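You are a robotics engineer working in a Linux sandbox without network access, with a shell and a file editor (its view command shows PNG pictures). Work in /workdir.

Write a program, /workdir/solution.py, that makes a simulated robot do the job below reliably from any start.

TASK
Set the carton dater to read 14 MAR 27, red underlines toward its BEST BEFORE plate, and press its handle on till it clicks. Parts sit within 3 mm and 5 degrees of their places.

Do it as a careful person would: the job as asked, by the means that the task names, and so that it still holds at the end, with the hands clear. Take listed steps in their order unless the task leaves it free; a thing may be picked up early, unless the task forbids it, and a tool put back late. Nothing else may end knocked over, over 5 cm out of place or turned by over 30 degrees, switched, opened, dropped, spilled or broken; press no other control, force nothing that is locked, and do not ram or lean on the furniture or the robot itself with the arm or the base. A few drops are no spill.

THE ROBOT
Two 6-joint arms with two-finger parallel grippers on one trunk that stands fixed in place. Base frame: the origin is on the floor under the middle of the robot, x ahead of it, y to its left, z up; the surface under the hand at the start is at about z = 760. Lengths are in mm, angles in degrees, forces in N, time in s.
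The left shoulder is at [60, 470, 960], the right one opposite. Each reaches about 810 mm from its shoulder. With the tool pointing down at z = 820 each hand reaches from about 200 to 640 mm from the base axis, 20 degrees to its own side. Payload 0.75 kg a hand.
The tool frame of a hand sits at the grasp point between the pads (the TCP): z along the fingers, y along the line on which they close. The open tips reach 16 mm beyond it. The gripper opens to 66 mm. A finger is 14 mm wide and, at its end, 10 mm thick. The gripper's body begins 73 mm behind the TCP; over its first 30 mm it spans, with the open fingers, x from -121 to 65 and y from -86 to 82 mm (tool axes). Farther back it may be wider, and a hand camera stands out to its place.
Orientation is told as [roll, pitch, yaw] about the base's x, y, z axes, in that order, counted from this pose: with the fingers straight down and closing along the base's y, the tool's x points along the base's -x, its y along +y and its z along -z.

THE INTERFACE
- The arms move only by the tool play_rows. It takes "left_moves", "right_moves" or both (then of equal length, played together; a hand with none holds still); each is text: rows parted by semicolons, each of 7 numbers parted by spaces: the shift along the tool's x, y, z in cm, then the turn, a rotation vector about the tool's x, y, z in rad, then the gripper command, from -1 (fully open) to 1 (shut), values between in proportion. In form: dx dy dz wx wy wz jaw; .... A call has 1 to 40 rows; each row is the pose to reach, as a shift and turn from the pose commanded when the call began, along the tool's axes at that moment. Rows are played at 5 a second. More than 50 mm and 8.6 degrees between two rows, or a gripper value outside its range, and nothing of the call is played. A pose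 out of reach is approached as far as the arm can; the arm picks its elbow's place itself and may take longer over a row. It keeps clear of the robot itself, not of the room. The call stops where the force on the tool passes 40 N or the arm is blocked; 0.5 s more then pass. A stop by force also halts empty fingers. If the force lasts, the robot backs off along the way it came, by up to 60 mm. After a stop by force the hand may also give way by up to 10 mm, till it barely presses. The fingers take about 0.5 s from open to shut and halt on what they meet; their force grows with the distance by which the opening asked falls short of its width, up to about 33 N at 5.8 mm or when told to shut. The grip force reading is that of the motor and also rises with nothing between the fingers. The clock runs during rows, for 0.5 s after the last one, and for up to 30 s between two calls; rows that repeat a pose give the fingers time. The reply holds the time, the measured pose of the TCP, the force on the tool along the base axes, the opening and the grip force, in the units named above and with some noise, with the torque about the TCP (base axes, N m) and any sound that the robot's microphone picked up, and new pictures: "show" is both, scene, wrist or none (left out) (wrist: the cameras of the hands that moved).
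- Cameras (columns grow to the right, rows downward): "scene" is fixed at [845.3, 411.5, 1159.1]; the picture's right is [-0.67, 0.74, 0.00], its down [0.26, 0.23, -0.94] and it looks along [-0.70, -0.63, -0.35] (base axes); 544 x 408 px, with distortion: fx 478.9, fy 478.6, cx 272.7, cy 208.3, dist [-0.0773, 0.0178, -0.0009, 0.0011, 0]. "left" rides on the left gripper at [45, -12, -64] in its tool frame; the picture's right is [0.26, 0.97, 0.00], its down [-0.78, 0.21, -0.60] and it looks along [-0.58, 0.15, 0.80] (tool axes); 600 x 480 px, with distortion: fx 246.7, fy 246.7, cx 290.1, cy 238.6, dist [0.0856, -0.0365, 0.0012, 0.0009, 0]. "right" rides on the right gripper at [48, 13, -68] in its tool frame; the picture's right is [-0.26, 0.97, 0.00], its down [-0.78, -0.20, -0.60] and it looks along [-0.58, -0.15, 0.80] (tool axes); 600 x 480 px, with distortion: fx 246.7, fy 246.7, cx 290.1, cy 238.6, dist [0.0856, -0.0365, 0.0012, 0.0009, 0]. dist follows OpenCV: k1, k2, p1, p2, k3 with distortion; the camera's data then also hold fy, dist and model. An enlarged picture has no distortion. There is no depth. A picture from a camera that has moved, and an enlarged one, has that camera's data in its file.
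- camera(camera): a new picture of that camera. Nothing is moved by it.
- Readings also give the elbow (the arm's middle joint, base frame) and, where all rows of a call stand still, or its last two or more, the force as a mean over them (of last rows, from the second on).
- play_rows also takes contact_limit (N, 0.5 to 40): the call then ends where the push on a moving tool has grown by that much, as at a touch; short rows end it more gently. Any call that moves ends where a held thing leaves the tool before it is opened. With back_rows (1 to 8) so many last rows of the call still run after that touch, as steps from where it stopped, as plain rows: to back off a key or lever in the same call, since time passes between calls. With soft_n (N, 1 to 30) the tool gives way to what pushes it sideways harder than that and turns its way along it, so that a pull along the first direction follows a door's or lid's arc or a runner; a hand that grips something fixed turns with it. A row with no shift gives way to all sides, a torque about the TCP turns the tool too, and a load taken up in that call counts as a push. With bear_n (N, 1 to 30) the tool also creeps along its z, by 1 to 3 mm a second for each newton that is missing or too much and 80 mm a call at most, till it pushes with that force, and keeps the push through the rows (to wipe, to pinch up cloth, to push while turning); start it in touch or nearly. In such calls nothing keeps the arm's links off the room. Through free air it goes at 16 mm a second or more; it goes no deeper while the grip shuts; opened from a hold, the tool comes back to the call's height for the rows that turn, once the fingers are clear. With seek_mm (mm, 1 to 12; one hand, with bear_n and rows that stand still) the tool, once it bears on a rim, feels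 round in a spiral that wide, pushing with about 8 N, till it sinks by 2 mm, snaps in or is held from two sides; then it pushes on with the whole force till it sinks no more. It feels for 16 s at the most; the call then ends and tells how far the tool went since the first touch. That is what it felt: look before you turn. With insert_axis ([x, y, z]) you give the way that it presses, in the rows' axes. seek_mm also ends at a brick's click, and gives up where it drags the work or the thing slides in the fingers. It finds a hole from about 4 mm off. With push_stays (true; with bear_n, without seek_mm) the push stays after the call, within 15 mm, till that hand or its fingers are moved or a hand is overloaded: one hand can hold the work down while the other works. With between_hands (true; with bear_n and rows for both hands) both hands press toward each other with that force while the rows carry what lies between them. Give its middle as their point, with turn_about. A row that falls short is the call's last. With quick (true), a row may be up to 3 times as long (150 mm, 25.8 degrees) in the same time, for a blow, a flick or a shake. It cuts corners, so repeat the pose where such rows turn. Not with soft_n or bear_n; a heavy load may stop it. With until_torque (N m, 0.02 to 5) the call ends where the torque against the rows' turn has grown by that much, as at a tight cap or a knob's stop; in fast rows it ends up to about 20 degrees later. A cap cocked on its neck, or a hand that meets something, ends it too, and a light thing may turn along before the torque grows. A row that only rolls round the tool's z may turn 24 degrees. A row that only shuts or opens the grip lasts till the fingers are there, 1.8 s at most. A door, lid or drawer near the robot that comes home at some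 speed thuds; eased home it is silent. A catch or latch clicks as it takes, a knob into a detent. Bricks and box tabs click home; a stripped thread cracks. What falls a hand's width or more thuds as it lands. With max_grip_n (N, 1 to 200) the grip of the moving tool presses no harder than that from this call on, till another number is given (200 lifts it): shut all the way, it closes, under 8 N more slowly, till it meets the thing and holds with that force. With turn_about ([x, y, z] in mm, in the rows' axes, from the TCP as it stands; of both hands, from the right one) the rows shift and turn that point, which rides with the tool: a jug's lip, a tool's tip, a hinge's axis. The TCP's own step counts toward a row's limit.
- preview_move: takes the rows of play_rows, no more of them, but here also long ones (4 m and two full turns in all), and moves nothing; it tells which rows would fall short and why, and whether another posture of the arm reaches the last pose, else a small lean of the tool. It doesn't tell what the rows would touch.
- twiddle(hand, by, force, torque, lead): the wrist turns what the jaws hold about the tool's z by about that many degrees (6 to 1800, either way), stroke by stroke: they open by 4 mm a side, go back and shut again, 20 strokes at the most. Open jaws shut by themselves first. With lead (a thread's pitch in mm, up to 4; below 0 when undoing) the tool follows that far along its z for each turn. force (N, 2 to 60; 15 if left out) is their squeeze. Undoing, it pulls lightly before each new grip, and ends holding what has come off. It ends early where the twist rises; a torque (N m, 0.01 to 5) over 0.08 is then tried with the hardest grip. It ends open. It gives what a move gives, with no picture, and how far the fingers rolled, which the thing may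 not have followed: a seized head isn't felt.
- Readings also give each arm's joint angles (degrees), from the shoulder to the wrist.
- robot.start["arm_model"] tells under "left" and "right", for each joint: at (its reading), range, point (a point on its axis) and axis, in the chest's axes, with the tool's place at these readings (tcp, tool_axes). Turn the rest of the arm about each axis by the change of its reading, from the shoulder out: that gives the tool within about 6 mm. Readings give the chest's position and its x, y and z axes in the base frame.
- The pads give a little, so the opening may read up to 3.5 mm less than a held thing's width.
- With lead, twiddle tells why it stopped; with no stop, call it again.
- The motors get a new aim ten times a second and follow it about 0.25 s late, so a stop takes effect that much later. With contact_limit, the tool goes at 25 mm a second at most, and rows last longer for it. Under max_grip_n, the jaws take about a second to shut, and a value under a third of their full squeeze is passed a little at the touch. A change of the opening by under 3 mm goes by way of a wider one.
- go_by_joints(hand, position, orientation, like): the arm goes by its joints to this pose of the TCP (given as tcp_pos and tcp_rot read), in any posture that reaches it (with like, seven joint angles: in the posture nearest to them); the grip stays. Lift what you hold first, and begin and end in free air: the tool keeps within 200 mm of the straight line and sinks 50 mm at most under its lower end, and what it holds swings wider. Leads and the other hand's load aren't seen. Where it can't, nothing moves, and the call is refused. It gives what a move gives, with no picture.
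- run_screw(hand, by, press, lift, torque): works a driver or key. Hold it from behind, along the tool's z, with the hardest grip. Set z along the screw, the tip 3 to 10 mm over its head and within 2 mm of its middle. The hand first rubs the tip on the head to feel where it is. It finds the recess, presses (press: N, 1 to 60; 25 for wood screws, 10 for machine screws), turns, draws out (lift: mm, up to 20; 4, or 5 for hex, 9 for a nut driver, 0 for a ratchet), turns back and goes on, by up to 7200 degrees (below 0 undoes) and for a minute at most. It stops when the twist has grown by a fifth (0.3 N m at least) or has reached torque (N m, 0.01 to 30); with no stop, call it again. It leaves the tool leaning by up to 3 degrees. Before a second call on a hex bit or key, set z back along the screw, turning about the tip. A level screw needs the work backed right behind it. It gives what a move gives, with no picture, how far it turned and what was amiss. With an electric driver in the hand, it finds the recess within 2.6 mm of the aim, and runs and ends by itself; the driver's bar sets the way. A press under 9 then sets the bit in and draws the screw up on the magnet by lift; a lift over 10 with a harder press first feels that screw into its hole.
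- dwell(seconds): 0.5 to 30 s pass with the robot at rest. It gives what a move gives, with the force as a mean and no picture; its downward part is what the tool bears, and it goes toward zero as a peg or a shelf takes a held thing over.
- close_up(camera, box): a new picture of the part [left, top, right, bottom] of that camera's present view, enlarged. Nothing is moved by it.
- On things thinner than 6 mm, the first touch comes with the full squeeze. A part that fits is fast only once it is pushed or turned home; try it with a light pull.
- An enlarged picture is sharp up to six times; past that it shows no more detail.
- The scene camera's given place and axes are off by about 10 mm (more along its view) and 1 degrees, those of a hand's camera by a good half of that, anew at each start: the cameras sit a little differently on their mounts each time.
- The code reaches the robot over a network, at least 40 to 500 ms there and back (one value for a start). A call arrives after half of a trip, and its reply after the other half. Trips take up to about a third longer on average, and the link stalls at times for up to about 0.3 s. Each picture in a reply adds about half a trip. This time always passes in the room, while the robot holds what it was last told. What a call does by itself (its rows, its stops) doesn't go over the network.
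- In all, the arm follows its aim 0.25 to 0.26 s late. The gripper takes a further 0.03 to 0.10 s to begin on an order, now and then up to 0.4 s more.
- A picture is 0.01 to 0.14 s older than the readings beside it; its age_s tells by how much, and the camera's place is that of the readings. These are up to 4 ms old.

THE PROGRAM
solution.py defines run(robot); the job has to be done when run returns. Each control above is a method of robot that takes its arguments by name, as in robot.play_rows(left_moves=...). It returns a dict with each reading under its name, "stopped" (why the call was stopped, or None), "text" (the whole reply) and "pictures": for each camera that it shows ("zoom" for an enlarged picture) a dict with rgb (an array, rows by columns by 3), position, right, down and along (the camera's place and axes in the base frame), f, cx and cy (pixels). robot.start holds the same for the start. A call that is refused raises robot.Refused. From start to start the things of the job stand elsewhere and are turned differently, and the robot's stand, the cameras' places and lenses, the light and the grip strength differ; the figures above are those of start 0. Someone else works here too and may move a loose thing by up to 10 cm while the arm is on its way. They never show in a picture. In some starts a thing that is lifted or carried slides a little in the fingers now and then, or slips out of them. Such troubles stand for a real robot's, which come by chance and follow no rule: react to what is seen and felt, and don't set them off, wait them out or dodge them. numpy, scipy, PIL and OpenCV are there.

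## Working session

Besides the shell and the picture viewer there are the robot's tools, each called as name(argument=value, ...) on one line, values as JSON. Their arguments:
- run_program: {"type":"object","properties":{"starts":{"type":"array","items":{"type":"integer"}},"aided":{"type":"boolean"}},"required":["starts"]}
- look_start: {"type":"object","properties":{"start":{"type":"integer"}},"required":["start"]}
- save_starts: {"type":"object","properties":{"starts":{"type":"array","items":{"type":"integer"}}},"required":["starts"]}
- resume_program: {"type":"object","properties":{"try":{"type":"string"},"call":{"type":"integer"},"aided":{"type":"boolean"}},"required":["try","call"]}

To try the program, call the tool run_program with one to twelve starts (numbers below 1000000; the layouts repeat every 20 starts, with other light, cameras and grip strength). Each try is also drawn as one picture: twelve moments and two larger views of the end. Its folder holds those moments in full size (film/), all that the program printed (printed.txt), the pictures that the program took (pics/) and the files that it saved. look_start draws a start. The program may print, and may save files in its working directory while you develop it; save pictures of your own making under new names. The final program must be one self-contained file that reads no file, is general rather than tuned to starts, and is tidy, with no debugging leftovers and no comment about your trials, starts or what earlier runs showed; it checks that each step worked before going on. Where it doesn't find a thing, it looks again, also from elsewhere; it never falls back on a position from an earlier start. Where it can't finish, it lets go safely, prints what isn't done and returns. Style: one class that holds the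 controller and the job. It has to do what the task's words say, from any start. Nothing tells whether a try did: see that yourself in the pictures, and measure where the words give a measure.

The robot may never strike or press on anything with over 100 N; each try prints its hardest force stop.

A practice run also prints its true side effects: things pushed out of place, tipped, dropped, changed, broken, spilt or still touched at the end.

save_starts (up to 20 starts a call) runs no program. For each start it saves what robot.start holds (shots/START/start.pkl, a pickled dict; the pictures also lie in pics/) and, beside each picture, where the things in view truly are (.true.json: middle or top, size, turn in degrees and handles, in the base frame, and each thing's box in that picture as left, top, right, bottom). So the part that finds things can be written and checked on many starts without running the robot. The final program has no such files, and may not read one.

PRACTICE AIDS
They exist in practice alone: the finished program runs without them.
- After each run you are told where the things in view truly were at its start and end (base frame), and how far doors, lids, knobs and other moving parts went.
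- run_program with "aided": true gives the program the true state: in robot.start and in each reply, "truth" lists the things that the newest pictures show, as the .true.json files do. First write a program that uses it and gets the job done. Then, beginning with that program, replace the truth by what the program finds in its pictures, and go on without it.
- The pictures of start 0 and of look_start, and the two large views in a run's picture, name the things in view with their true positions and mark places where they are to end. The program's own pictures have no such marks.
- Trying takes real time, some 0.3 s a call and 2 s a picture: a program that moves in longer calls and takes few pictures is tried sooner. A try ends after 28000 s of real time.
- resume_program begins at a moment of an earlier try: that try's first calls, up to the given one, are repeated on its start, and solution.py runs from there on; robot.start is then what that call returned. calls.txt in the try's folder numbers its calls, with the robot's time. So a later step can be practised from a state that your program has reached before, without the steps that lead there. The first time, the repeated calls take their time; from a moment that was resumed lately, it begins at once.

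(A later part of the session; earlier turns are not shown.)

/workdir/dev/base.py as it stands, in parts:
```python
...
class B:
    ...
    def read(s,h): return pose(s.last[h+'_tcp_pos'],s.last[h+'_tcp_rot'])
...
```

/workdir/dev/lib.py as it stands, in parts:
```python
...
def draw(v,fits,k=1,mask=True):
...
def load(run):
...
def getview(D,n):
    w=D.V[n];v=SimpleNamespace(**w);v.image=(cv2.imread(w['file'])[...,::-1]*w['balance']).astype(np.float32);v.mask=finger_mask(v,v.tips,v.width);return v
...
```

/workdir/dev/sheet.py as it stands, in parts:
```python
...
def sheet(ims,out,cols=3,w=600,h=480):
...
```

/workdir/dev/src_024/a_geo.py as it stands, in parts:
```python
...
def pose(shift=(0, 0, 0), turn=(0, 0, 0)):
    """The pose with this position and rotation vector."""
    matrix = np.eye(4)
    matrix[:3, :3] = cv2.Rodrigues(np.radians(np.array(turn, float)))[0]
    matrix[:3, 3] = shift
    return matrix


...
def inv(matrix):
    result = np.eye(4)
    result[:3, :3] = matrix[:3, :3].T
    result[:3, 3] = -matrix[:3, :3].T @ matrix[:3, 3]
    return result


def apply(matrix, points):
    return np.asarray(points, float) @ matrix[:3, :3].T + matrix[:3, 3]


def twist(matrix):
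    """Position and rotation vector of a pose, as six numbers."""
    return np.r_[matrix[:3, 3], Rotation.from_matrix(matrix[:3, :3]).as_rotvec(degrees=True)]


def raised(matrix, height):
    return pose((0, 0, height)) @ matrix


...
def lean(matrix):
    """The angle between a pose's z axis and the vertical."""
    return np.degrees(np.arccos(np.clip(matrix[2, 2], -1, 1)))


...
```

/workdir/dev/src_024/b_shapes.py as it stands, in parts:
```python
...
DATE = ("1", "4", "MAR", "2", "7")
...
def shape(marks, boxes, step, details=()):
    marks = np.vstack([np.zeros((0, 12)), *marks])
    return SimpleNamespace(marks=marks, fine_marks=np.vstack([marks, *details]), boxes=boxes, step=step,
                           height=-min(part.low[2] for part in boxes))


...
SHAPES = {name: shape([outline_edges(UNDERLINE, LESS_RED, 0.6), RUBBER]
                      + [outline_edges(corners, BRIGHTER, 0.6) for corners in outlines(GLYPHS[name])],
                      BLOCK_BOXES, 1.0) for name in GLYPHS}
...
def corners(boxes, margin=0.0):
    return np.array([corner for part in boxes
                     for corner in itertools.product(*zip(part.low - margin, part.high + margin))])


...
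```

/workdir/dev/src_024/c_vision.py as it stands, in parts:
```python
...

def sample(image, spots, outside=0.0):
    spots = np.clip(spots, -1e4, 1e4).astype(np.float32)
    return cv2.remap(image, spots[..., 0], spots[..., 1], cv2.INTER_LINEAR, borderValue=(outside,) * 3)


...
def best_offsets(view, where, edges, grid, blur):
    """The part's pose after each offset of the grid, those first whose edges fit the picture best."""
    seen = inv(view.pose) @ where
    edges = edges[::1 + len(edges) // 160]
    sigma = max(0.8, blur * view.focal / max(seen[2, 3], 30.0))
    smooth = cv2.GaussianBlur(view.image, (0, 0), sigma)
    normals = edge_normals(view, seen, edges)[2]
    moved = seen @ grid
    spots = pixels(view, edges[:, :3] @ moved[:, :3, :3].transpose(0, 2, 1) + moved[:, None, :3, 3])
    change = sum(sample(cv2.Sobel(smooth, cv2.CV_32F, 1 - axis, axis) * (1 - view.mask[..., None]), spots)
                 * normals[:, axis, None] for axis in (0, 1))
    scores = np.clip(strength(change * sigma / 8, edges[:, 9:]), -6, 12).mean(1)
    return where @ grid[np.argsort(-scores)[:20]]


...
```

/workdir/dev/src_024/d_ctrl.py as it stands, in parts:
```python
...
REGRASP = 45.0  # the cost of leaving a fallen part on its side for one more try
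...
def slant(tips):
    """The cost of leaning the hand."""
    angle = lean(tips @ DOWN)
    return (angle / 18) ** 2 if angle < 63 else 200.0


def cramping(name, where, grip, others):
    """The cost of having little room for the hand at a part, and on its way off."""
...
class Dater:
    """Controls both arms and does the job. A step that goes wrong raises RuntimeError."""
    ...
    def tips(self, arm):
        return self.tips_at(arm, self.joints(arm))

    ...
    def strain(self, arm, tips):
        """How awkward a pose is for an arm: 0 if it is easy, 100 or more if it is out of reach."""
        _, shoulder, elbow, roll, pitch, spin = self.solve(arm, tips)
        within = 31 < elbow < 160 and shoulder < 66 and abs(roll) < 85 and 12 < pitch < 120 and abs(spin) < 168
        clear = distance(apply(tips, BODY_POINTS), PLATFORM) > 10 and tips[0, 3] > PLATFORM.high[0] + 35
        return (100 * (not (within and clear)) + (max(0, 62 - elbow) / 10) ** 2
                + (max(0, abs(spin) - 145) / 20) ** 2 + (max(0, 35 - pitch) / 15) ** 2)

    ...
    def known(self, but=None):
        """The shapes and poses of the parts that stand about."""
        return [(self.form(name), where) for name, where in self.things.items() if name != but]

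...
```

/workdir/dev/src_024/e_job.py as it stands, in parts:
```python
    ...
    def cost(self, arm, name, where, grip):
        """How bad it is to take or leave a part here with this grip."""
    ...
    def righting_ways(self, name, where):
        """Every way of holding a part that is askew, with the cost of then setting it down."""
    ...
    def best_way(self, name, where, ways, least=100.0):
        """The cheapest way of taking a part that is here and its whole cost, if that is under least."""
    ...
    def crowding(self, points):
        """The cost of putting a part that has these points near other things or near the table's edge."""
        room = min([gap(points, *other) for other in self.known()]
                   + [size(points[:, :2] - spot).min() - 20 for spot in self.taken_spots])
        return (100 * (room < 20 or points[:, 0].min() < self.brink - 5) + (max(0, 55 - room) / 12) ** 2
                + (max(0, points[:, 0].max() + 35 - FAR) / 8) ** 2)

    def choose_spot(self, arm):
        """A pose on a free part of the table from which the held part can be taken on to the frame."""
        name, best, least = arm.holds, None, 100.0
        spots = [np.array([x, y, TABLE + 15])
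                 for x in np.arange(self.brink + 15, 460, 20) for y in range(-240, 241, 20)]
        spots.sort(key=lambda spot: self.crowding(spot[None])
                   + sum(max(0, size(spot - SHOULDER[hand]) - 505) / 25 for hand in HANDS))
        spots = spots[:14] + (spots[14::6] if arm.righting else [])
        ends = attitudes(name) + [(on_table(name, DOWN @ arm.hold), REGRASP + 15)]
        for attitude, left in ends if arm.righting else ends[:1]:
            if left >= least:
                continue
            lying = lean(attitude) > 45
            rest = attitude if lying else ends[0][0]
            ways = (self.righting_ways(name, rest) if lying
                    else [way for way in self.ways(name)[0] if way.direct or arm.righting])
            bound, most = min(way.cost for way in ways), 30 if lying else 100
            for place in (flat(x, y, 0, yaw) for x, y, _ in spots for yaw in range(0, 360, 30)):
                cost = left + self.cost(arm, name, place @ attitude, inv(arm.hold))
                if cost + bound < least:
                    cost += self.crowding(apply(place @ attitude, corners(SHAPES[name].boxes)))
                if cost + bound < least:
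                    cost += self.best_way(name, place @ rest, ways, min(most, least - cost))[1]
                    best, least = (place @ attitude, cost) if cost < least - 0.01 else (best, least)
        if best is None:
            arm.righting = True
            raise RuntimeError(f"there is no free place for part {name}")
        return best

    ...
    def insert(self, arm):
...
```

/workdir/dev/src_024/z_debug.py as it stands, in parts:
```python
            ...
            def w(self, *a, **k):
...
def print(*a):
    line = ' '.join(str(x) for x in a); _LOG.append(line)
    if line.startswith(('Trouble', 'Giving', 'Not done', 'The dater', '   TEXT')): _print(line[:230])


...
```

View /workdir/runs/025_start18/film.png

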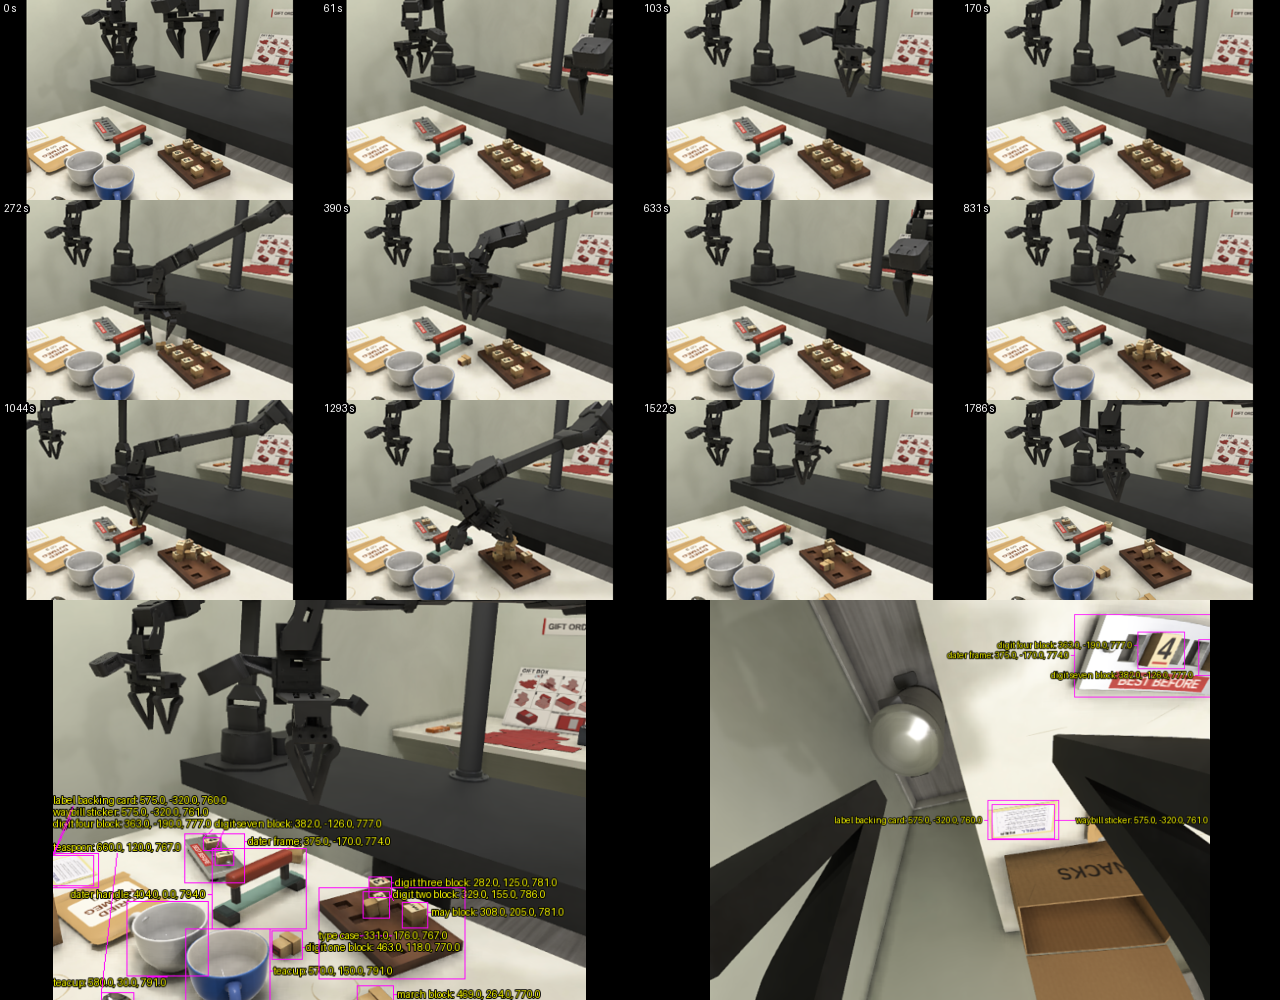

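```bash
cd /workdir; grep -v "^   \(mv\|nd\)" runs/025_start18/log.txt | grep -E ">> (take|put_down|insert|search|seek)|Trouble|fallen" | cut -c1-150 | tail -n +120 | head -70; cd dev; cat sh.py; python sh.py 025_start18 64 65 73 74 75 77 79 81 150 151 153 154
```

```text
1465.9 >> seek_fallen ['right', '.', '1']
  pic 156 fallen 1 None
  pic 157 fallen 1 None
  pic 158 fallen 1 None
1485.3 >> seek_fallen ['right', '.', '1']
  pic 160 fallen 1 None
  pic 161 fallen 1 None
  pic 162 fallen 1 None
1511.3 >> seek_fallen ['left', '.', '1']
  pic 164 fallen 1 score 0.76 n 202 lean 79 at [282.59 -79.16 776.23]
1511.3 >> take ['right', '1', array([   0.  ,    1.93,   -9.3 , -104.09, -104.09,  -37.89])]
1552.7 >> put_down ['right']
1603.9 >> search ['1']
1613.6 >> seek_fallen ['right', '.', '1']
  pic 171 fallen 1 None
  pic 172 fallen 1 None
1620.0 >> seek_fallen ['right', '.', '1']
1629.6 >> seek_fallen ['right', '.', '1']
1641.3 >> seek_fallen ['left', '.', '1']
  pic 176 fallen 1 None
1651.8 >> seek_fallen ['right', '.', '1']
  pic 178 fallen 1 None
  pic 179 fallen 1 None
1663.9 >> seek_fallen ['left', '.', '1']
1675.2 >> seek_fallen ['right', '.', '1']
1686.9 >> seek_fallen ['left', '.', '1']
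  pic 183 fallen 1 None
  pic 184 fallen 1 None
  pic 185 fallen 1 score 0.92 n 319 lean 91 at [354.22 193.38 783.49]
1686.9 >> take ['left', '1', array([ -3.,   0.,  -7.,  -0., -90.,  -0.])]
1731.6 >> put_down ['left']
1779.9 >> search ['1']
from lib import *
import sys
D=load(sys.argv[1]);ns=[int(a) for a in sys.argv[2:]]
L=[]
for n in ns:
    v=getview(D,n);v.image=(v.image.clip(0,255)/255)**.8*255
    im=draw(v,[f for m,_,f in D.fits if m==n],1,False);cv2.putText(im,str(n),(5,22),0,.8,(0,255,255),2);L.append(im)
c=min(3,len(L)) if len(L)<=9 else 4
sheet(L,'a.png',c,600 if c<4 else 480,480 if c<4 else 384)
```

View /workdir/dev/a.png

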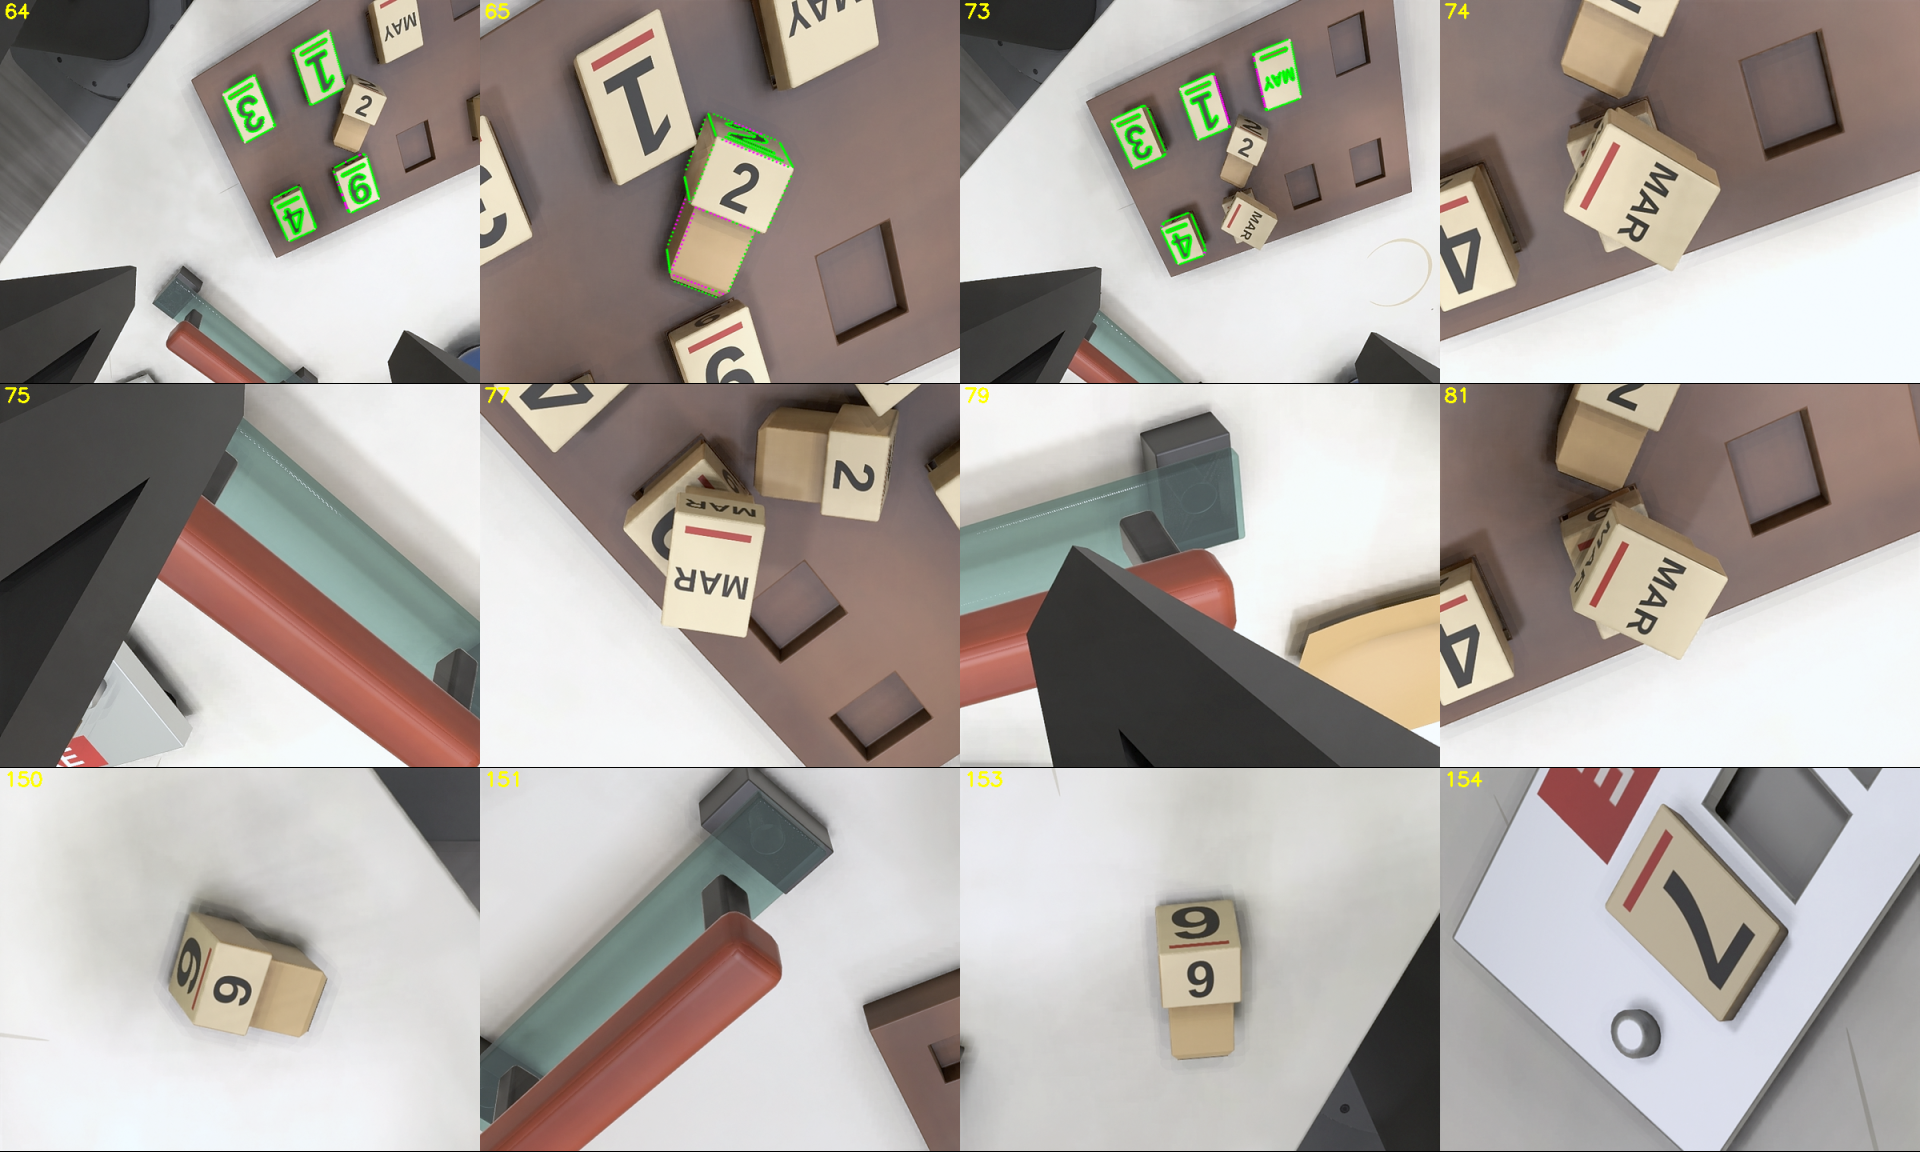

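```bash
cd /workdir; grep -v "^   \(mv\|nd\)" runs/025_start7/log.txt | tail -22 | cut -c1-190; grep -v "^   \(mv\|nd\)" runs/025_start4/log.txt | awk '/injected slip of 2/,0' | head -20 | cut -c1-170; cd dev; N=$(ls ../runs/025_start7/pics/*.png | wc -l); echo $N; python - <<'E'
import pickle,sys
sys.path.insert(0,'.')
from lib import *
D=load('025_start7'); print([v['n'] for v in D.views][-6:])
D=load('025_start4'); print([(v['n'],round(v['clock'])) for v in D.views][-42:])
E
cat lib.py
```

```text
   -> 0.25580867577684785
  pic 159 track handle score 0.89 n 280 moved [ 0.66  0.05 -0.58  0.3   0.78 -0.34] at [ 303.39 -240.31  797.85] 67.6 lean 98.5
1878.4 >> put_down ['right']
1878.4 >> choose_spot ['right']
  pic 160 track handle score 0.87 n 276 moved [ 0.03  0.5  -0.11 -0.05  0.09  0.45] at [ 443.91 -241.12  835.11] -60.3 lean 98.9
1905.4 >> seat ['right', array([ 443.56, -240.  ,  768.23,  -88.84,   51.29,  -43.81]), '.']
1905.4 >> lower ['right', array([ 392.54, -212.61,  769.89,  -47.64,  172.53,    0.49]), '.', '.', '.']
   -> 1.3864767433670977
   -> 1.3864767433670977
1914.4 >> release ['right']
1918.8 >> search ['handle']
1924.4 >> seek_fallen ['right', '.', 'handle']
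  pic 162 fallen handle score 0.93 n 546 lean 99 at [ 444.46 -241.54  770.77]
1924.4 >> take ['right', 'handle', array([-49.  ,  -3.94, -30.31,  61.86,  61.86, -73.72])]
  pic 163 track handle score 0.87 n 426 moved [ 0.58 -1.14  0.57 -0.03  0.24  0.19] at [ 444.51 -240.84  769.56] 120.1 lean 98.5
  pic 164 track handle score 0.87 n 397 moved [-0.33 -0.05  0.07 -0.02  0.04  0.02] at [ 444.73 -241.1   769.5 ] 120.1 lean 98.5
1941.0 >> lower ['right', array([ 442.83, -298.88,  769.96,  -46.36,  172.46,    0.97]), '.']
   -> 0.8446424371232979
  pic 165 track handle score 0.88 n 293 moved [-0.1   0.45  1.68 -0.05 -0.1   0.16] at [ 446.96 -239.76  798.47] 119.8 lean 98.3
1970.5 >> put_down ['right']
1970.5 >> choose_spot ['right']
  pic 166 track handle score 0.92 n 309 moved [-0.17  0.04  0.29 -0.16 -0.33 -0.16] at [ 443.47 -239.97  833.03] 119.8 lean 98.8
Trouble: injected slip of 2 at [354.15 -44.94 835.78]
838.5 >> recover []
839.9 >> search ['2']
852.0 >> seek_fallen ['right', '.', '2']
858.6 >> seek_fallen ['right', '.', '2']
  pic 93 fallen 2 None
872.2 >> seek_fallen ['right', '.', '2']
  pic 95 fallen 2 None
878.9 >> seek_fallen ['right', '.', '2']
  pic 97 track 3 score 1.00 n 293 moved [ 0.03 -0.25  0.99  0.06 -0.    0.14] at [373.27  87.25 796.99] -70.1 lean 0.1
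890.9 >> seek_fallen ['left', '.', '2']
905.0 >> seek_fallen ['right', '.', '2']
  pic 99 track 3 score 1.00 n 271 moved [0.03 0.43 1.26 0.09 0.05 0.1 ] at [372.85  87.33 797.26] -70.0 lean 0.1
919.7 >> seek_fallen ['left', '.', '2']
  pic 100 fallen 2 None
939.1 >> seek_fallen ['right', '.', '2']
  pic 102 track 3 score 0.92 n 251 moved [-0.19 -0.06  0.62  0.05  0.02 -0.28] at [372.54  87.62 796.62] -70.3 lean 0.1
  pic 102 track 9 score 0.95 n 262 moved [-0.53 -0.72  1.67 -0.03  0.02 -0.25] at [416.12 148.18 797.67] -70.4 lean 0.0
  pic 102 track 7 score 0.99 n 247 moved [ 0.08 -0.04  0.55 -0.02  0.01 -0.32] at [330.06 206.24 796.55] -70.2 lean 0.0
  pic 102 track MAY score 0.97 n 276 moved [-0.08 -0.21  1.3  -0.02  0.04 -0.07] at [344.07 166.73 797.3 ] -70.3 lean 0.0
170
[162, 163, 164, 165, 166, 167]
[(74, 704), (75, 706), (76, 725), (77, 747), (78, 747), (79, 754), (80, 757), (81, 770), (82, 774), (83, 774), (84, 777), (85, 777), (86, 795), (87, 795), (88, 811), (89, 814), (90, 830), (91, 852), (92, 859), (93, 859), (94, 872), (95, 872), (96, 879), (97, 891), (98, 905), (99, 920), (100, 920), (101, 939), (102, 948), (103, 962), (104, 976), (105, 976), (106, 988), (107, 992), (108, 1002), (109, 1010), (110, 1023), (111, 1026), (112, 1031), (113, 1036), (114, 1041), (115, 1044)]
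import os,pickle,json,glob,time
exec(''.join(open('/workdir/src/'+f).read() for f in('a_geo.py','b_shapes.py','c_vision.py')))
from sheet import sheet
np.set_printoptions(precision=2,suppress=True,linewidth=200)
def mkview(p,rd=None,h=None,shift=(0,0,0)):
    im=p['rgb'];K=np.array([[p['f'],0,p['cx']],[0,p.get('fy',p['f']),p['cy']],[0,0,1.]]);edge_=None
    if 'dist' in p:
        m=cv2.initUndistortRectifyMap(K,np.array(p['dist']),None,K,im.shape[1::-1],cv2.CV_32FC1)
        edge_=cv2.erode(cv2.remap(np.ones(im.shape[:2],np.uint8),*m,0),np.ones((7,7)))==0;im=cv2.remap(im,*m,cv2.INTER_CUBIC)
    U,_,V=np.linalg.svd(np.c_[p['right'],p['down'],p['along']]);T=pose(p['position']);T[:3,:3]=U@V
    v=SimpleNamespace(image=im.astype(np.float32),focal=p['f'],centre=np.array([p['cx'],p['cy']]),pose=T,mask=np.zeros(im.shape[:2],np.float32))
    if rd is not None: v.mask=finger_mask(v,read_pose(rd,h)@pose(shift)@TIPS,rd[h+'_grip_width'])
    if edge_ is not None: v.mask[edge_]=1
    return v
def draw(v,fits,k=1,mask=True):
    im=v.image.clip(0,255).astype(np.uint8)[...,::-1].copy()
    if mask: im[...,0][v.mask>0]=120
    im=cv2.resize(im,None,fx=k,fy=k,interpolation=cv2.INTER_CUBIC)
    for f in fits:
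        if f is None: continue
        if hasattr(f,'edges'):
            for u,g in zip(project(v,apply(f.pose,f.edges[:,:3])),f.good):
                if abs(u).max()<5000: cv2.circle(im,tuple(np.round(((u+.5)*k-.5)*16).astype(int)),12,(0,255,0) if g else (255,0,255),-1,cv2.LINE_AA,4)
        else:
            u=project(v,apply(f.pose,np.c_[rectangle(-10,10,-13,13),np.zeros(4)]))*k
            cv2.polylines(im,[u.astype(np.int32)],True,(0,255,0));cv2.putText(im,'%s %.2f'%(f.name,f.score),tuple(u[0].astype(int)),0,.45,(255,255,0),1)
    return im
def load(run):
    d=glob.glob(f'/workdir/runs/{run}*')[0];D=SimpleNamespace(**pickle.load(open(d+'/dbg.pkl','rb')));D.dir=d
    files=sorted(glob.glob(d+'/pics/*zoom.json'));meta=[json.load(open(f)) for f in files];D.V={};k=0;last=None
    for w in D.views:
        if w['n'] not in D.V:
            while not(abs(meta[k]['f']-w['focal'])<.06 and abs(meta[k]['cx']-w['centre'][0])<.06 and abs(meta[k]['cy']-w['centre'][1])<.06):k+=1
            w['file']=files[k][:-4]+'png';k+=1
        else: w['file']=D.V[w['n']]['file']
        D.V[w['n']]=w
    return D
def getview(D,n):
    w=D.V[n];v=SimpleNamespace(**w);v.image=(cv2.imread(w['file'])[...,::-1]*w['balance']).astype(np.float32);v.mask=finger_mask(v,v.tips,v.width);return v
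def show(D,ns,out='a.png',cols=3,k=1,fits=True,mask=False):
    L=[]
    for n in ns:
        im=draw(getview(D,n),[f for m,_,f in D.fits if m==n] if fits else [],k,mask);cv2.putText(im,str(n),(5,22),0,.8,(0,255,255),2);L.append(im)
    sheet(L,out,cols,int(600*k),int(480*k))
```

```bash
cd /workdir/dev; python - <<'E'
from lib import *
L=[]
for run,ns in (('025_start7',(166,167)),('025_start4',(91,92,93,94,95,96,105))):
    D=load(run)
    for n in ns:
        v=getview(D,n)
        im=draw(v,[f for m,_,f in D.fits if m==n],1,False);cv2.putText(im,str(n),(5,22),0,.8,(0,255,255),2);L.append(im)
    if run.endswith('7'):
        v=getview(D,167); print(apply(inv(v.tips@v.hold), v.pose[:3,3]), twist(inv(v.hold)))
sheet(L,'a.png',3,600,480)
E
```

```text
[-34.77  64.11 -86.07] [-48.97  -1.86 -31.36  62.17  62.72 -73.72]
```

View /workdir/dev/a.png

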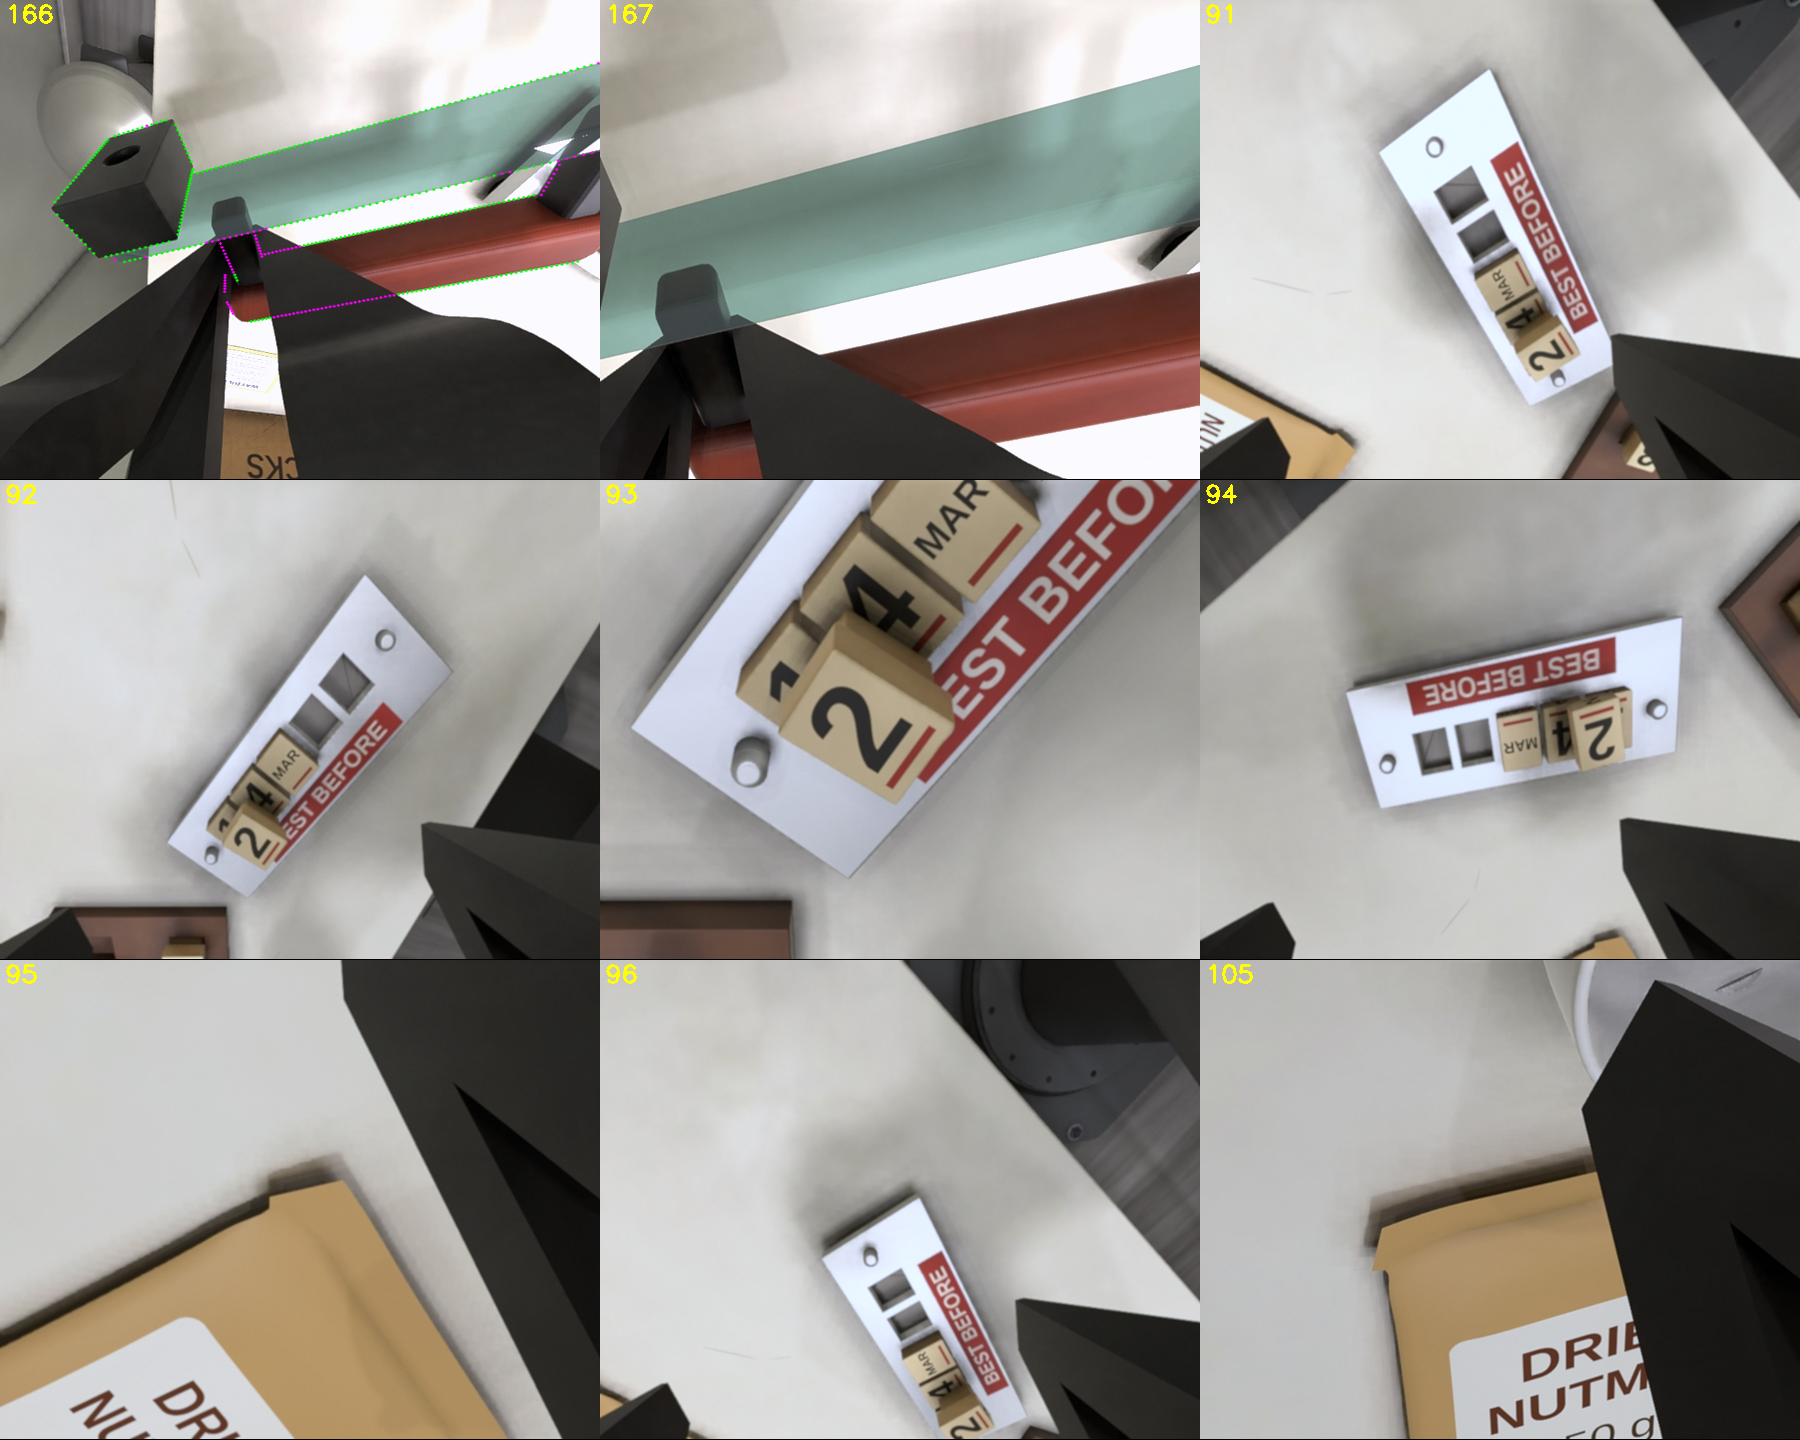

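```bash
cd /workdir; for s in 7 1 9 12; do echo == $s; grep -v "^   \(mv\|nd\)" runs/025_start$s/log.txt | awk '/injected slip of handle/,0' | grep -E ">> (take|seat|insert)|fallen handle|Trouble" | cut -c1-150; done
```

```text
== 7
Trouble: injected slip of handle at [ 340.59 -265.51  822.  ]
  pic 156 fallen handle score 0.86 n 491 lean 97 at [ 300.59 -243.75  772.6 ]
1833.3 >> take ['right', 'handle', array([-49.  ,   3.94, -30.31, -61.86,  61.86,  73.72])]
1905.4 >> seat ['right', array([ 443.56, -240.  ,  768.23,  -88.84,   51.29,  -43.81]), '.']
  pic 162 fallen handle score 0.93 n 546 lean 99 at [ 444.46 -241.54  770.77]
1924.4 >> take ['right', 'handle', array([-49.  ,  -3.94, -30.31,  61.86,  61.86, -73.72])]
== 1
Trouble: injected slip of handle at [ 418.5  -269.13  822.24]
  pic 227 fallen handle score 0.87 n 530 lean 99 at [ 392.02 -228.64  771.31]
2780.5 >> take ['right', 'handle', array([-49.  ,   3.8 , -35.24, -82.32,  82.32,  59.81])]
2857.0 >> seat ['right', array([ 367.05, -220.  ,  827.88,  -11.72,   -3.14,   29.89]), '.']
  pic 233 fallen handle score 0.96 n 455 lean 0 at [ 369.03 -235.9   828.4 ]
2889.4 >> take ['right', 'handle', array([-10.,   0., -14.,   0., 180.,   0.])]
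2926.7 >> insert ['right']
2942.5 >> seat ['right', array([ 367.07, -104.5 ,  844.45,   -0.  ,   -0.  , -148.67]), '.']
== 9
Trouble: injected slip of handle at [ 423.96 -277.23  822.91]
  pic 174 fallen handle score 0.87 n 523 lean 99 at [ 409.79 -233.95  768.35]
2070.2 >> take ['right', 'handle', array([-49.  ,   3.8 , -33.74, -82.32,  82.32,  59.81])]
2140.0 >> seat ['right', array([ 390.95, -180.  ,  768.23,  -75.86,  -75.86,   64.79]), '.']
  pic 180 fallen handle score 0.85 n 492 lean 98 at [ 388.19 -181.53  768.86]
2173.0 >> take ['right', 'handle', array([ 49.  ,   3.8 , -35.24, -82.32,  82.32,  59.81])]
Trouble: the right arm was stopped in row 9 (right hand): the held thing left the tool; the commanded pose is now the measured one
  pic 183 fallen handle score 0.86 n 488 lean 97 at [ 390.39 -179.34  770.88]
2241.7 >> take ['right', 'handle', array([ 49.  ,   3.8 , -35.24, -82.32,  82.32,  59.81])]
Trouble: the right arm was stopped in row 1 (right hand): the held thing left the tool; the commanded pose is now the measured one
  pic 189 fallen handle score 0.96 n 563 lean 99 at [ 386.5  -206.    768.98]
2322.5 >> take ['right', 'handle', array([ 49.  ,   3.8 , -35.24, -82.32,  82.32,  59.81])]
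2380.2 >> seat ['right', array([ 370.95, -240.  ,  827.88,  -12.  ,    0.  ,    0.  ]), '.']
  pic 195 fallen handle score 0.96 n 386 lean 0 at [ 371.25 -266.55  825.6 ]
2411.7 >> take ['right', 'handle', array([-10.,   0., -14.,   0., 180.,   0.])]
2458.9 >> insert ['right']
2477.8 >> seat ['right', array([ 317.25, -125.7 ,  845.31,    0.  ,    0.  ,  -74.95]), '.']
== 12
Trouble: injected slip of handle at [ 383.1  -117.62  822.3 ]
  pic 222 fallen handle score 0.93 n 547 lean 99 at [ 424.76 -130.66  768.07]
2487.9 >> take ['right', 'handle', array([-49.  ,  -3.94, -30.31,  61.86,  61.86, -73.72])]
2562.8 >> seat ['right', array([ 364.54, -120.  ,  768.23,   57.12,  -98.94,  -84.5 ]), '.']
  pic 228 fallen handle score 0.94 n 518 lean 97 at [ 365.06 -116.91  769.26]
2594.1 >> take ['right', 'handle', array([ 49.  ,   3.8 , -35.24, -82.32,  82.32,  59.81])]
2656.7 >> seat ['right', array([344.54,   0.  , 827.88,  -9.42,   9.42, -89.64]), '.']
  pic 234 fallen handle score 0.88 n 361 lean 1 at [328.92   4.99 824.69]
2677.8 >> take ['left', 'handle', array([  10.,   -0.,  -14., -180.,    0.,    0.])]
2724.9 >> insert ['left']
2736.1 >> seat ['left', array([ 390.72,  170.93,  844.01,   -0.  ,   -0.  , -178.61]), '.']
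```

```bash
cd /workdir/dev; cat mock.py | head -60; grep -E "offsets" ../runs/025_start7/log.txt
```

```text
# control-flow smoke test of ../solution.py with ideal arms and truth instead of vision
import sys,pickle,json,glob,os
src=open('/workdir/solution.py').read();exec(src)
NM={'dater frame':'frame','dater handle':'handle','type case':'case','march block':'MAR','may block':'MAY','digit one block':'1','digit two block':'2','digit three block':'3','digit four block':'4','digit seven block':'7','digit nine block':'9'}
s=int(sys.argv[1]);W={}
for f in glob.glob(f'/workdir/shots/{s}/pics/*.true.json'):
    for t in json.load(open(f))['things']:
        if t['name'] in NM: n=NM[t['name']];W[n]=flat(*t['centre'][:2],778 if n=='frame' else t['foot_top_z'][1],t['yaw'])
class R:
    class Refused(Exception): pass
    def __init__(r):
        r.start=pickle.load(open(f'/workdir/shots/{s}/start.pkl','rb'));r.st=dict(r.start);r.cmd={h:read_pose(r.start,h) for h in HANDS};r.held={};r.n=0
    def set(r,h,tool):
        r.cmd[h]=tool;q=backward(h,tool);q=q+[0,size((tool[:3,3]-SHOULDER[h])[:2])/310,.35,0,0,0];t=forward(h,q)
        r.st[h+'_tcp_pos']=t[:3,3];r.st[h+'_tcp_rot']=Rotation.from_matrix((t@DOWN)[:3,:3]).as_euler('xyz',degrees=True);return t@TIPS
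    def rep(r): r.n+=1;return dict(r.st,text='clock',stopped=None)
    def go_by_joints(r,hand,position,orientation,like):
        r.set(hand,read_pose({hand+'_tcp_pos':position,hand+'_tcp_rot':orientation},hand));return r.rep()
    def play_rows(r,show,**k):
        (key,text),=k.items();h=key[:-6];o=r.cmd[h];last=np.eye(4);r.st['heard']=None
        for row in text.split(';'):
            v=np.array(row.split(),float);P=pose(v[:3]*10,np.degrees(v[3:6]));d=twist(inv(last)@P);last=P
            if size(d[:3])>50 or size(d[3:])>8.6 or abs(v[6])>1: raise r.Refused(str(d))
            t=r.set(h,o@P);w=33*(1-v[6]);r.st['clock']+=.2
            if h not in r.held and w<1:
                n=min((n for n in W if n not in('frame','case')),key=lambda n:gap(t[None,:3,3],SHAPES[n],W[n]))
                if gap(t[None,:3,3],SHAPES[n],W[n])<2: r.held[h]=(n,inv(t)@W[n])
            if h in r.held:
                n,H=r.held[h];W[n]=t@H
                if n=='handle' and size(W[n][:3,3]-(W['frame']@SEATS[n][0])[:3,3])<3: r.st['heard']='snap'
                if w>1:
                    del r.held[h];seat=min((W['frame']@x for x in SEATS[n]),key=lambda p:size(twist(inv(p)@W[n])))
                    if size(seat[:2,3]-W[n][:2,3])<3: W[n]=seat
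                    else:
                        a=min((a for a,c in attitudes(n) if c!=REGRASP or lean(a)<100 if lean(a)<1 or lean(a)>45),key=lambda a:size(a[2,:3]-W[n][2,:3])+.5*(lean(a)<1 and lean(W[n])>30)*2)
                        W[n]=flat(*W[n][:2,3],0,heading(W[n]))@a
                else: w=breadth(n,inv(H))-1
            r.st[h+'_grip_width']=w
        return r.rep()
    def close_up(r,camera,box): return dict(pictures=dict(zoom=dict(hand=camera)))
C=Dater
def cal(self):
    for a in self.arms: self.anchor(a,self.solve(a,raised(self.resting(a),40)))
    self.things={k:W[k] for k in('frame','case')};self.brink=min(apply(W[n],corners(SHAPES[n].boxes))[:,0].min() for n in('frame','case','handle'));self.traces={n:W[n][:3,3] for n in SEATS}
C.calibrate=cal
C.view_of=lambda self,arm,p:SimpleNamespace(tips=self.tips(arm),pose=self.eye(arm,self.tips(arm)),n=0)
C.track=lambda self,arm,view,name,guess,*a:SimpleNamespace(pose=W[name],score=1.0*(size(W[name][:3,3]-guess[:3,3])<12))
C.is_free=lambda *a:True
def scan(self,arm,view):
    for n in W:
        if n not in self.fitted+[a.holds for a in self.arms]: self.things[n]=W[n]
C.scan=scan;C.seek_fallen=lambda *a:None
reads=lambda *a:True
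os.chdir('/tmp');r=R();run(r);sys.stdout.write('calls %d clock %d\n'%(r.n,r.st['clock']))
left offsets [-1.22  0.59 -1.11  4.33  1.39 -2.41] mount [-0.17  0.1  -0.04] cam [ 46.85 -14.53 -83.58] bal [0.96 1.   1.05]
right offsets [ 1.21  0.73 -1.31 -3.03 -0.01  2.08] mount [-0.39 -0.49  0.02] cam [ 42.62  15.1  -74.18] bal [0.99 0.99 1.03]
```

```bash
cd /workdir/dev; cat > t60.py <<'E'
import pickle,glob
exec(''.join(open('/workdir/src/'+f).read() for f in('a_geo.py','b_shapes.py','c_vision.py','d_ctrl.py','e_job.py')))
np.set_printoptions(precision=2,suppress=True,linewidth=200)
D=SimpleNamespace(**pickle.load(open('/workdir/runs/025_start7/dbg.pkl','rb')))
R=SimpleNamespace(start=pickle.load(open('/workdir/shots/7/start.pkl','rb')))
d=Dater(R);d.arms[0].offsets=np.array([-1.22,.59,-1.11,4.33,1.39,-2.41]);d.arms[1].offsets=np.array([1.21,.73,-1.31,-3.03,-.01,2.08])
V={v['n']:v for v in D.views};d.things=dict(V[163]['things']);d.fitted=list(DATE)
print({k:twist(v) for k,v in d.things.items()})
for where in (pose((443.56,-240,768.23),(-88.84,51.29,-43.81)),d.things['handle']):
    print('--',twist(where))
    L=[(w.cost+d.cost(w.arm,'handle',where,w.grip),w.cost,slant(where@w.grip),d.strain(w.arm,where@w.grip),d.strain(w.arm,raised(where@w.grip,50)),cramping('handle',where,w.grip,d.known('handle')),w.arm.hand,twist(w.grip)) for w in d.righting_ways('handle',where)]
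    for l in sorted(L,key=lambda l:l[0])[:4]: print(np.array(l[:6]),l[6:])
    print('good grips')
    for l in sorted([l for l in L if l[1]<30 and l[6]=='right' and l[2]<100],key=lambda l:l[0])[:6]: print(np.array(l[:6]),l[6:])
E
python t60.py
```

```text
{'case': array([379.94, 223.66, 774.43,   0.  ,   0.  ,  99.1 ]), 'frame': array([ 407.  ,  -78.54,  777.6 ,   -0.  ,   -0.  , -101.86]), '3': array([356.64, 158.35, 796.62,   0.  ,   0.  , -80.63]), '9': array([412.11, 208.81, 796.85,   0.  ,   0.  , -80.81]), 'MAY': array([344.28, 240.75, 797.25,   0.  ,   0.  , -81.23]), 'handle': array([ 444.46, -241.54,  770.77,   56.97,   98.42,   84.74])}
-- [ 443.56 -240.    768.23  -88.84   51.29  -43.81]
[45.01 45.    0.    0.    0.    0.  ] ('right', array([-49.  ,   3.94, -30.31, -61.86,  61.86,  73.72]))
[45.01 45.    0.    0.    0.    0.  ] ('right', array([ 49.  ,   3.94, -30.31, -61.86,  61.86,  73.72]))
[45.5  45.25  0.25  0.    0.    0.  ] ('right', array([-49.  ,   4.  , -31.  , -69.28,  69.28,  69.28]))
[45.5  45.25  0.25  0.    0.    0.  ] ('right', array([-49.  ,   4.  , -32.5 , -69.28,  69.28,  69.28]))
good grips
[362.09  17.21   2.25   0.     0.   342.64] ('right', array([-49.  ,   3.8 , -36.74, -82.32,  82.32,  59.81]))
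[367.62  16.05   2.25   0.     0.   349.32] ('right', array([-49.  ,   3.8 , -35.24, -82.32,  82.32,  59.81]))
[379.82  12.71   2.97   0.     0.   364.14] ('right', array([-49.  ,   3.71, -37.  , -85.15,  85.15,  57.43]))
[382.42  15.17   2.25   0.     0.   365.01] ('right', array([-49.  ,   3.8 , -33.74, -82.32,  82.32,  59.81]))
[391.23  12.68   2.97   0.     0.   375.59] ('right', array([-49.  ,   3.71, -35.5 , -85.15,  85.15,  57.43]))
[406.65  12.68   2.97   0.     0.   391.  ] ('right', array([-49.  ,   3.71, -34.  , -85.15,  85.15,  57.43]))
-- [ 444.46 -241.54  770.77   56.97   98.42   84.74]
[45.01 45.    0.01  0.    0.    0.  ] ('right', array([-49.  ,  -3.94, -30.31,  61.86,  61.86, -73.72]))
[45.01 45.    0.01  0.    0.    0.  ] ('right', array([ 49.  ,  -3.94, -30.31,  61.86,  61.86, -73.72]))
[45.47 45.25  0.22  0.    0.    0.  ] ('right', array([-49.  ,  -4.  , -31.  ,  69.28,  69.28, -69.28]))
[45.47 45.25  0.22  0.    0.    0.  ] ('right', array([-49.  ,  -4.  , -32.5 ,  69.28,  69.28, -69.28]))
good grips
[367.02  17.21   2.17   0.     0.   347.63] ('right', array([ 49.  ,  -3.8 , -36.74,  82.32,  82.32, -59.81]))
[373.04  16.05   2.17   0.     0.   354.81] ('right', array([ 49.  ,  -3.8 , -35.24,  82.32,  82.32, -59.81]))
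[385.86  12.71   2.88   0.     0.   370.27] ('right', array([ 49.  ,  -3.71, -37.  ,  85.15,  85.15, -57.43]))
[388.23  15.17   2.17   0.     0.   370.89] ('right', array([ 49.  ,  -3.8 , -33.74,  82.32,  82.32, -59.81]))
[397.9   12.68   2.88   0.     0.   382.35] ('right', array([ 49.  ,  -3.71, -35.5 ,  85.15,  85.15, -57.43]))
[413.47  12.68   2.88   0.     0.   397.91] ('right', array([ 49.  ,  -3.71, -34.  ,  85.15,  85.15, -57.43]))
```

```bash
cd /workdir/src; python - <<'E'
import re
def sub(f,a,b):
    s=open(f).read(); assert s.count(a)==1,(f,a,s.count(a)); open(f,'w').write(s.replace(a,b))
sub('e_job.py',"bound, most = min(way.cost for way in ways), 30 if lying else 100","bound, most = min(way.cost for way in ways), REGRASP if lying else 100")
sub('c_vision.py',"""def sample(image, spots, outside=0.0):
""","""def sample(image, spots, outside=0.0):
    if not spots.size:
        return np.zeros(spots.shape[:-1] + image.shape[2:], np.float32)
""")
sub('c_vision.py',"edges[:, 9:]), -6, 12).mean(1)","edges[:, 9:]), -6, 12).sum(1)")
E
cd ../dev; cat >> t60.py <<'E'
import time
arm=d.arms[1];arm.holds='handle';arm.righting=True;arm.hold=inv(pose((-48.97,-1.86,-31.36),(62.17,62.72,-73.72)));del d.things['handle']
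d.brink=float(min(apply(d.things[n],corners(SHAPES[n].boxes))[:,0].min() for n in ('frame','case')));print(d.brink)
t=time.time();w=d.choose_spot(arm);print(twist(w),lean(w),time.time()-t,d.crowding(apply(w,corners(SHAPES['handle'].boxes))))
way,c=d.best_way('handle',w,d.righting_ways('handle',w));print(c,way.arm.hand,way.cost,twist(way.grip))
E
python t60.py | tail -3
```

```text
308.75744237407633
[ 403.76 -220.    769.73    0.    136.87  116.9 ] 99.0 7.635531902313232 4.387685545632672
20.752529270968076 right 16.05328712958986 [ 49.    -3.8  -35.24  82.32  82.32 -59.81]
```

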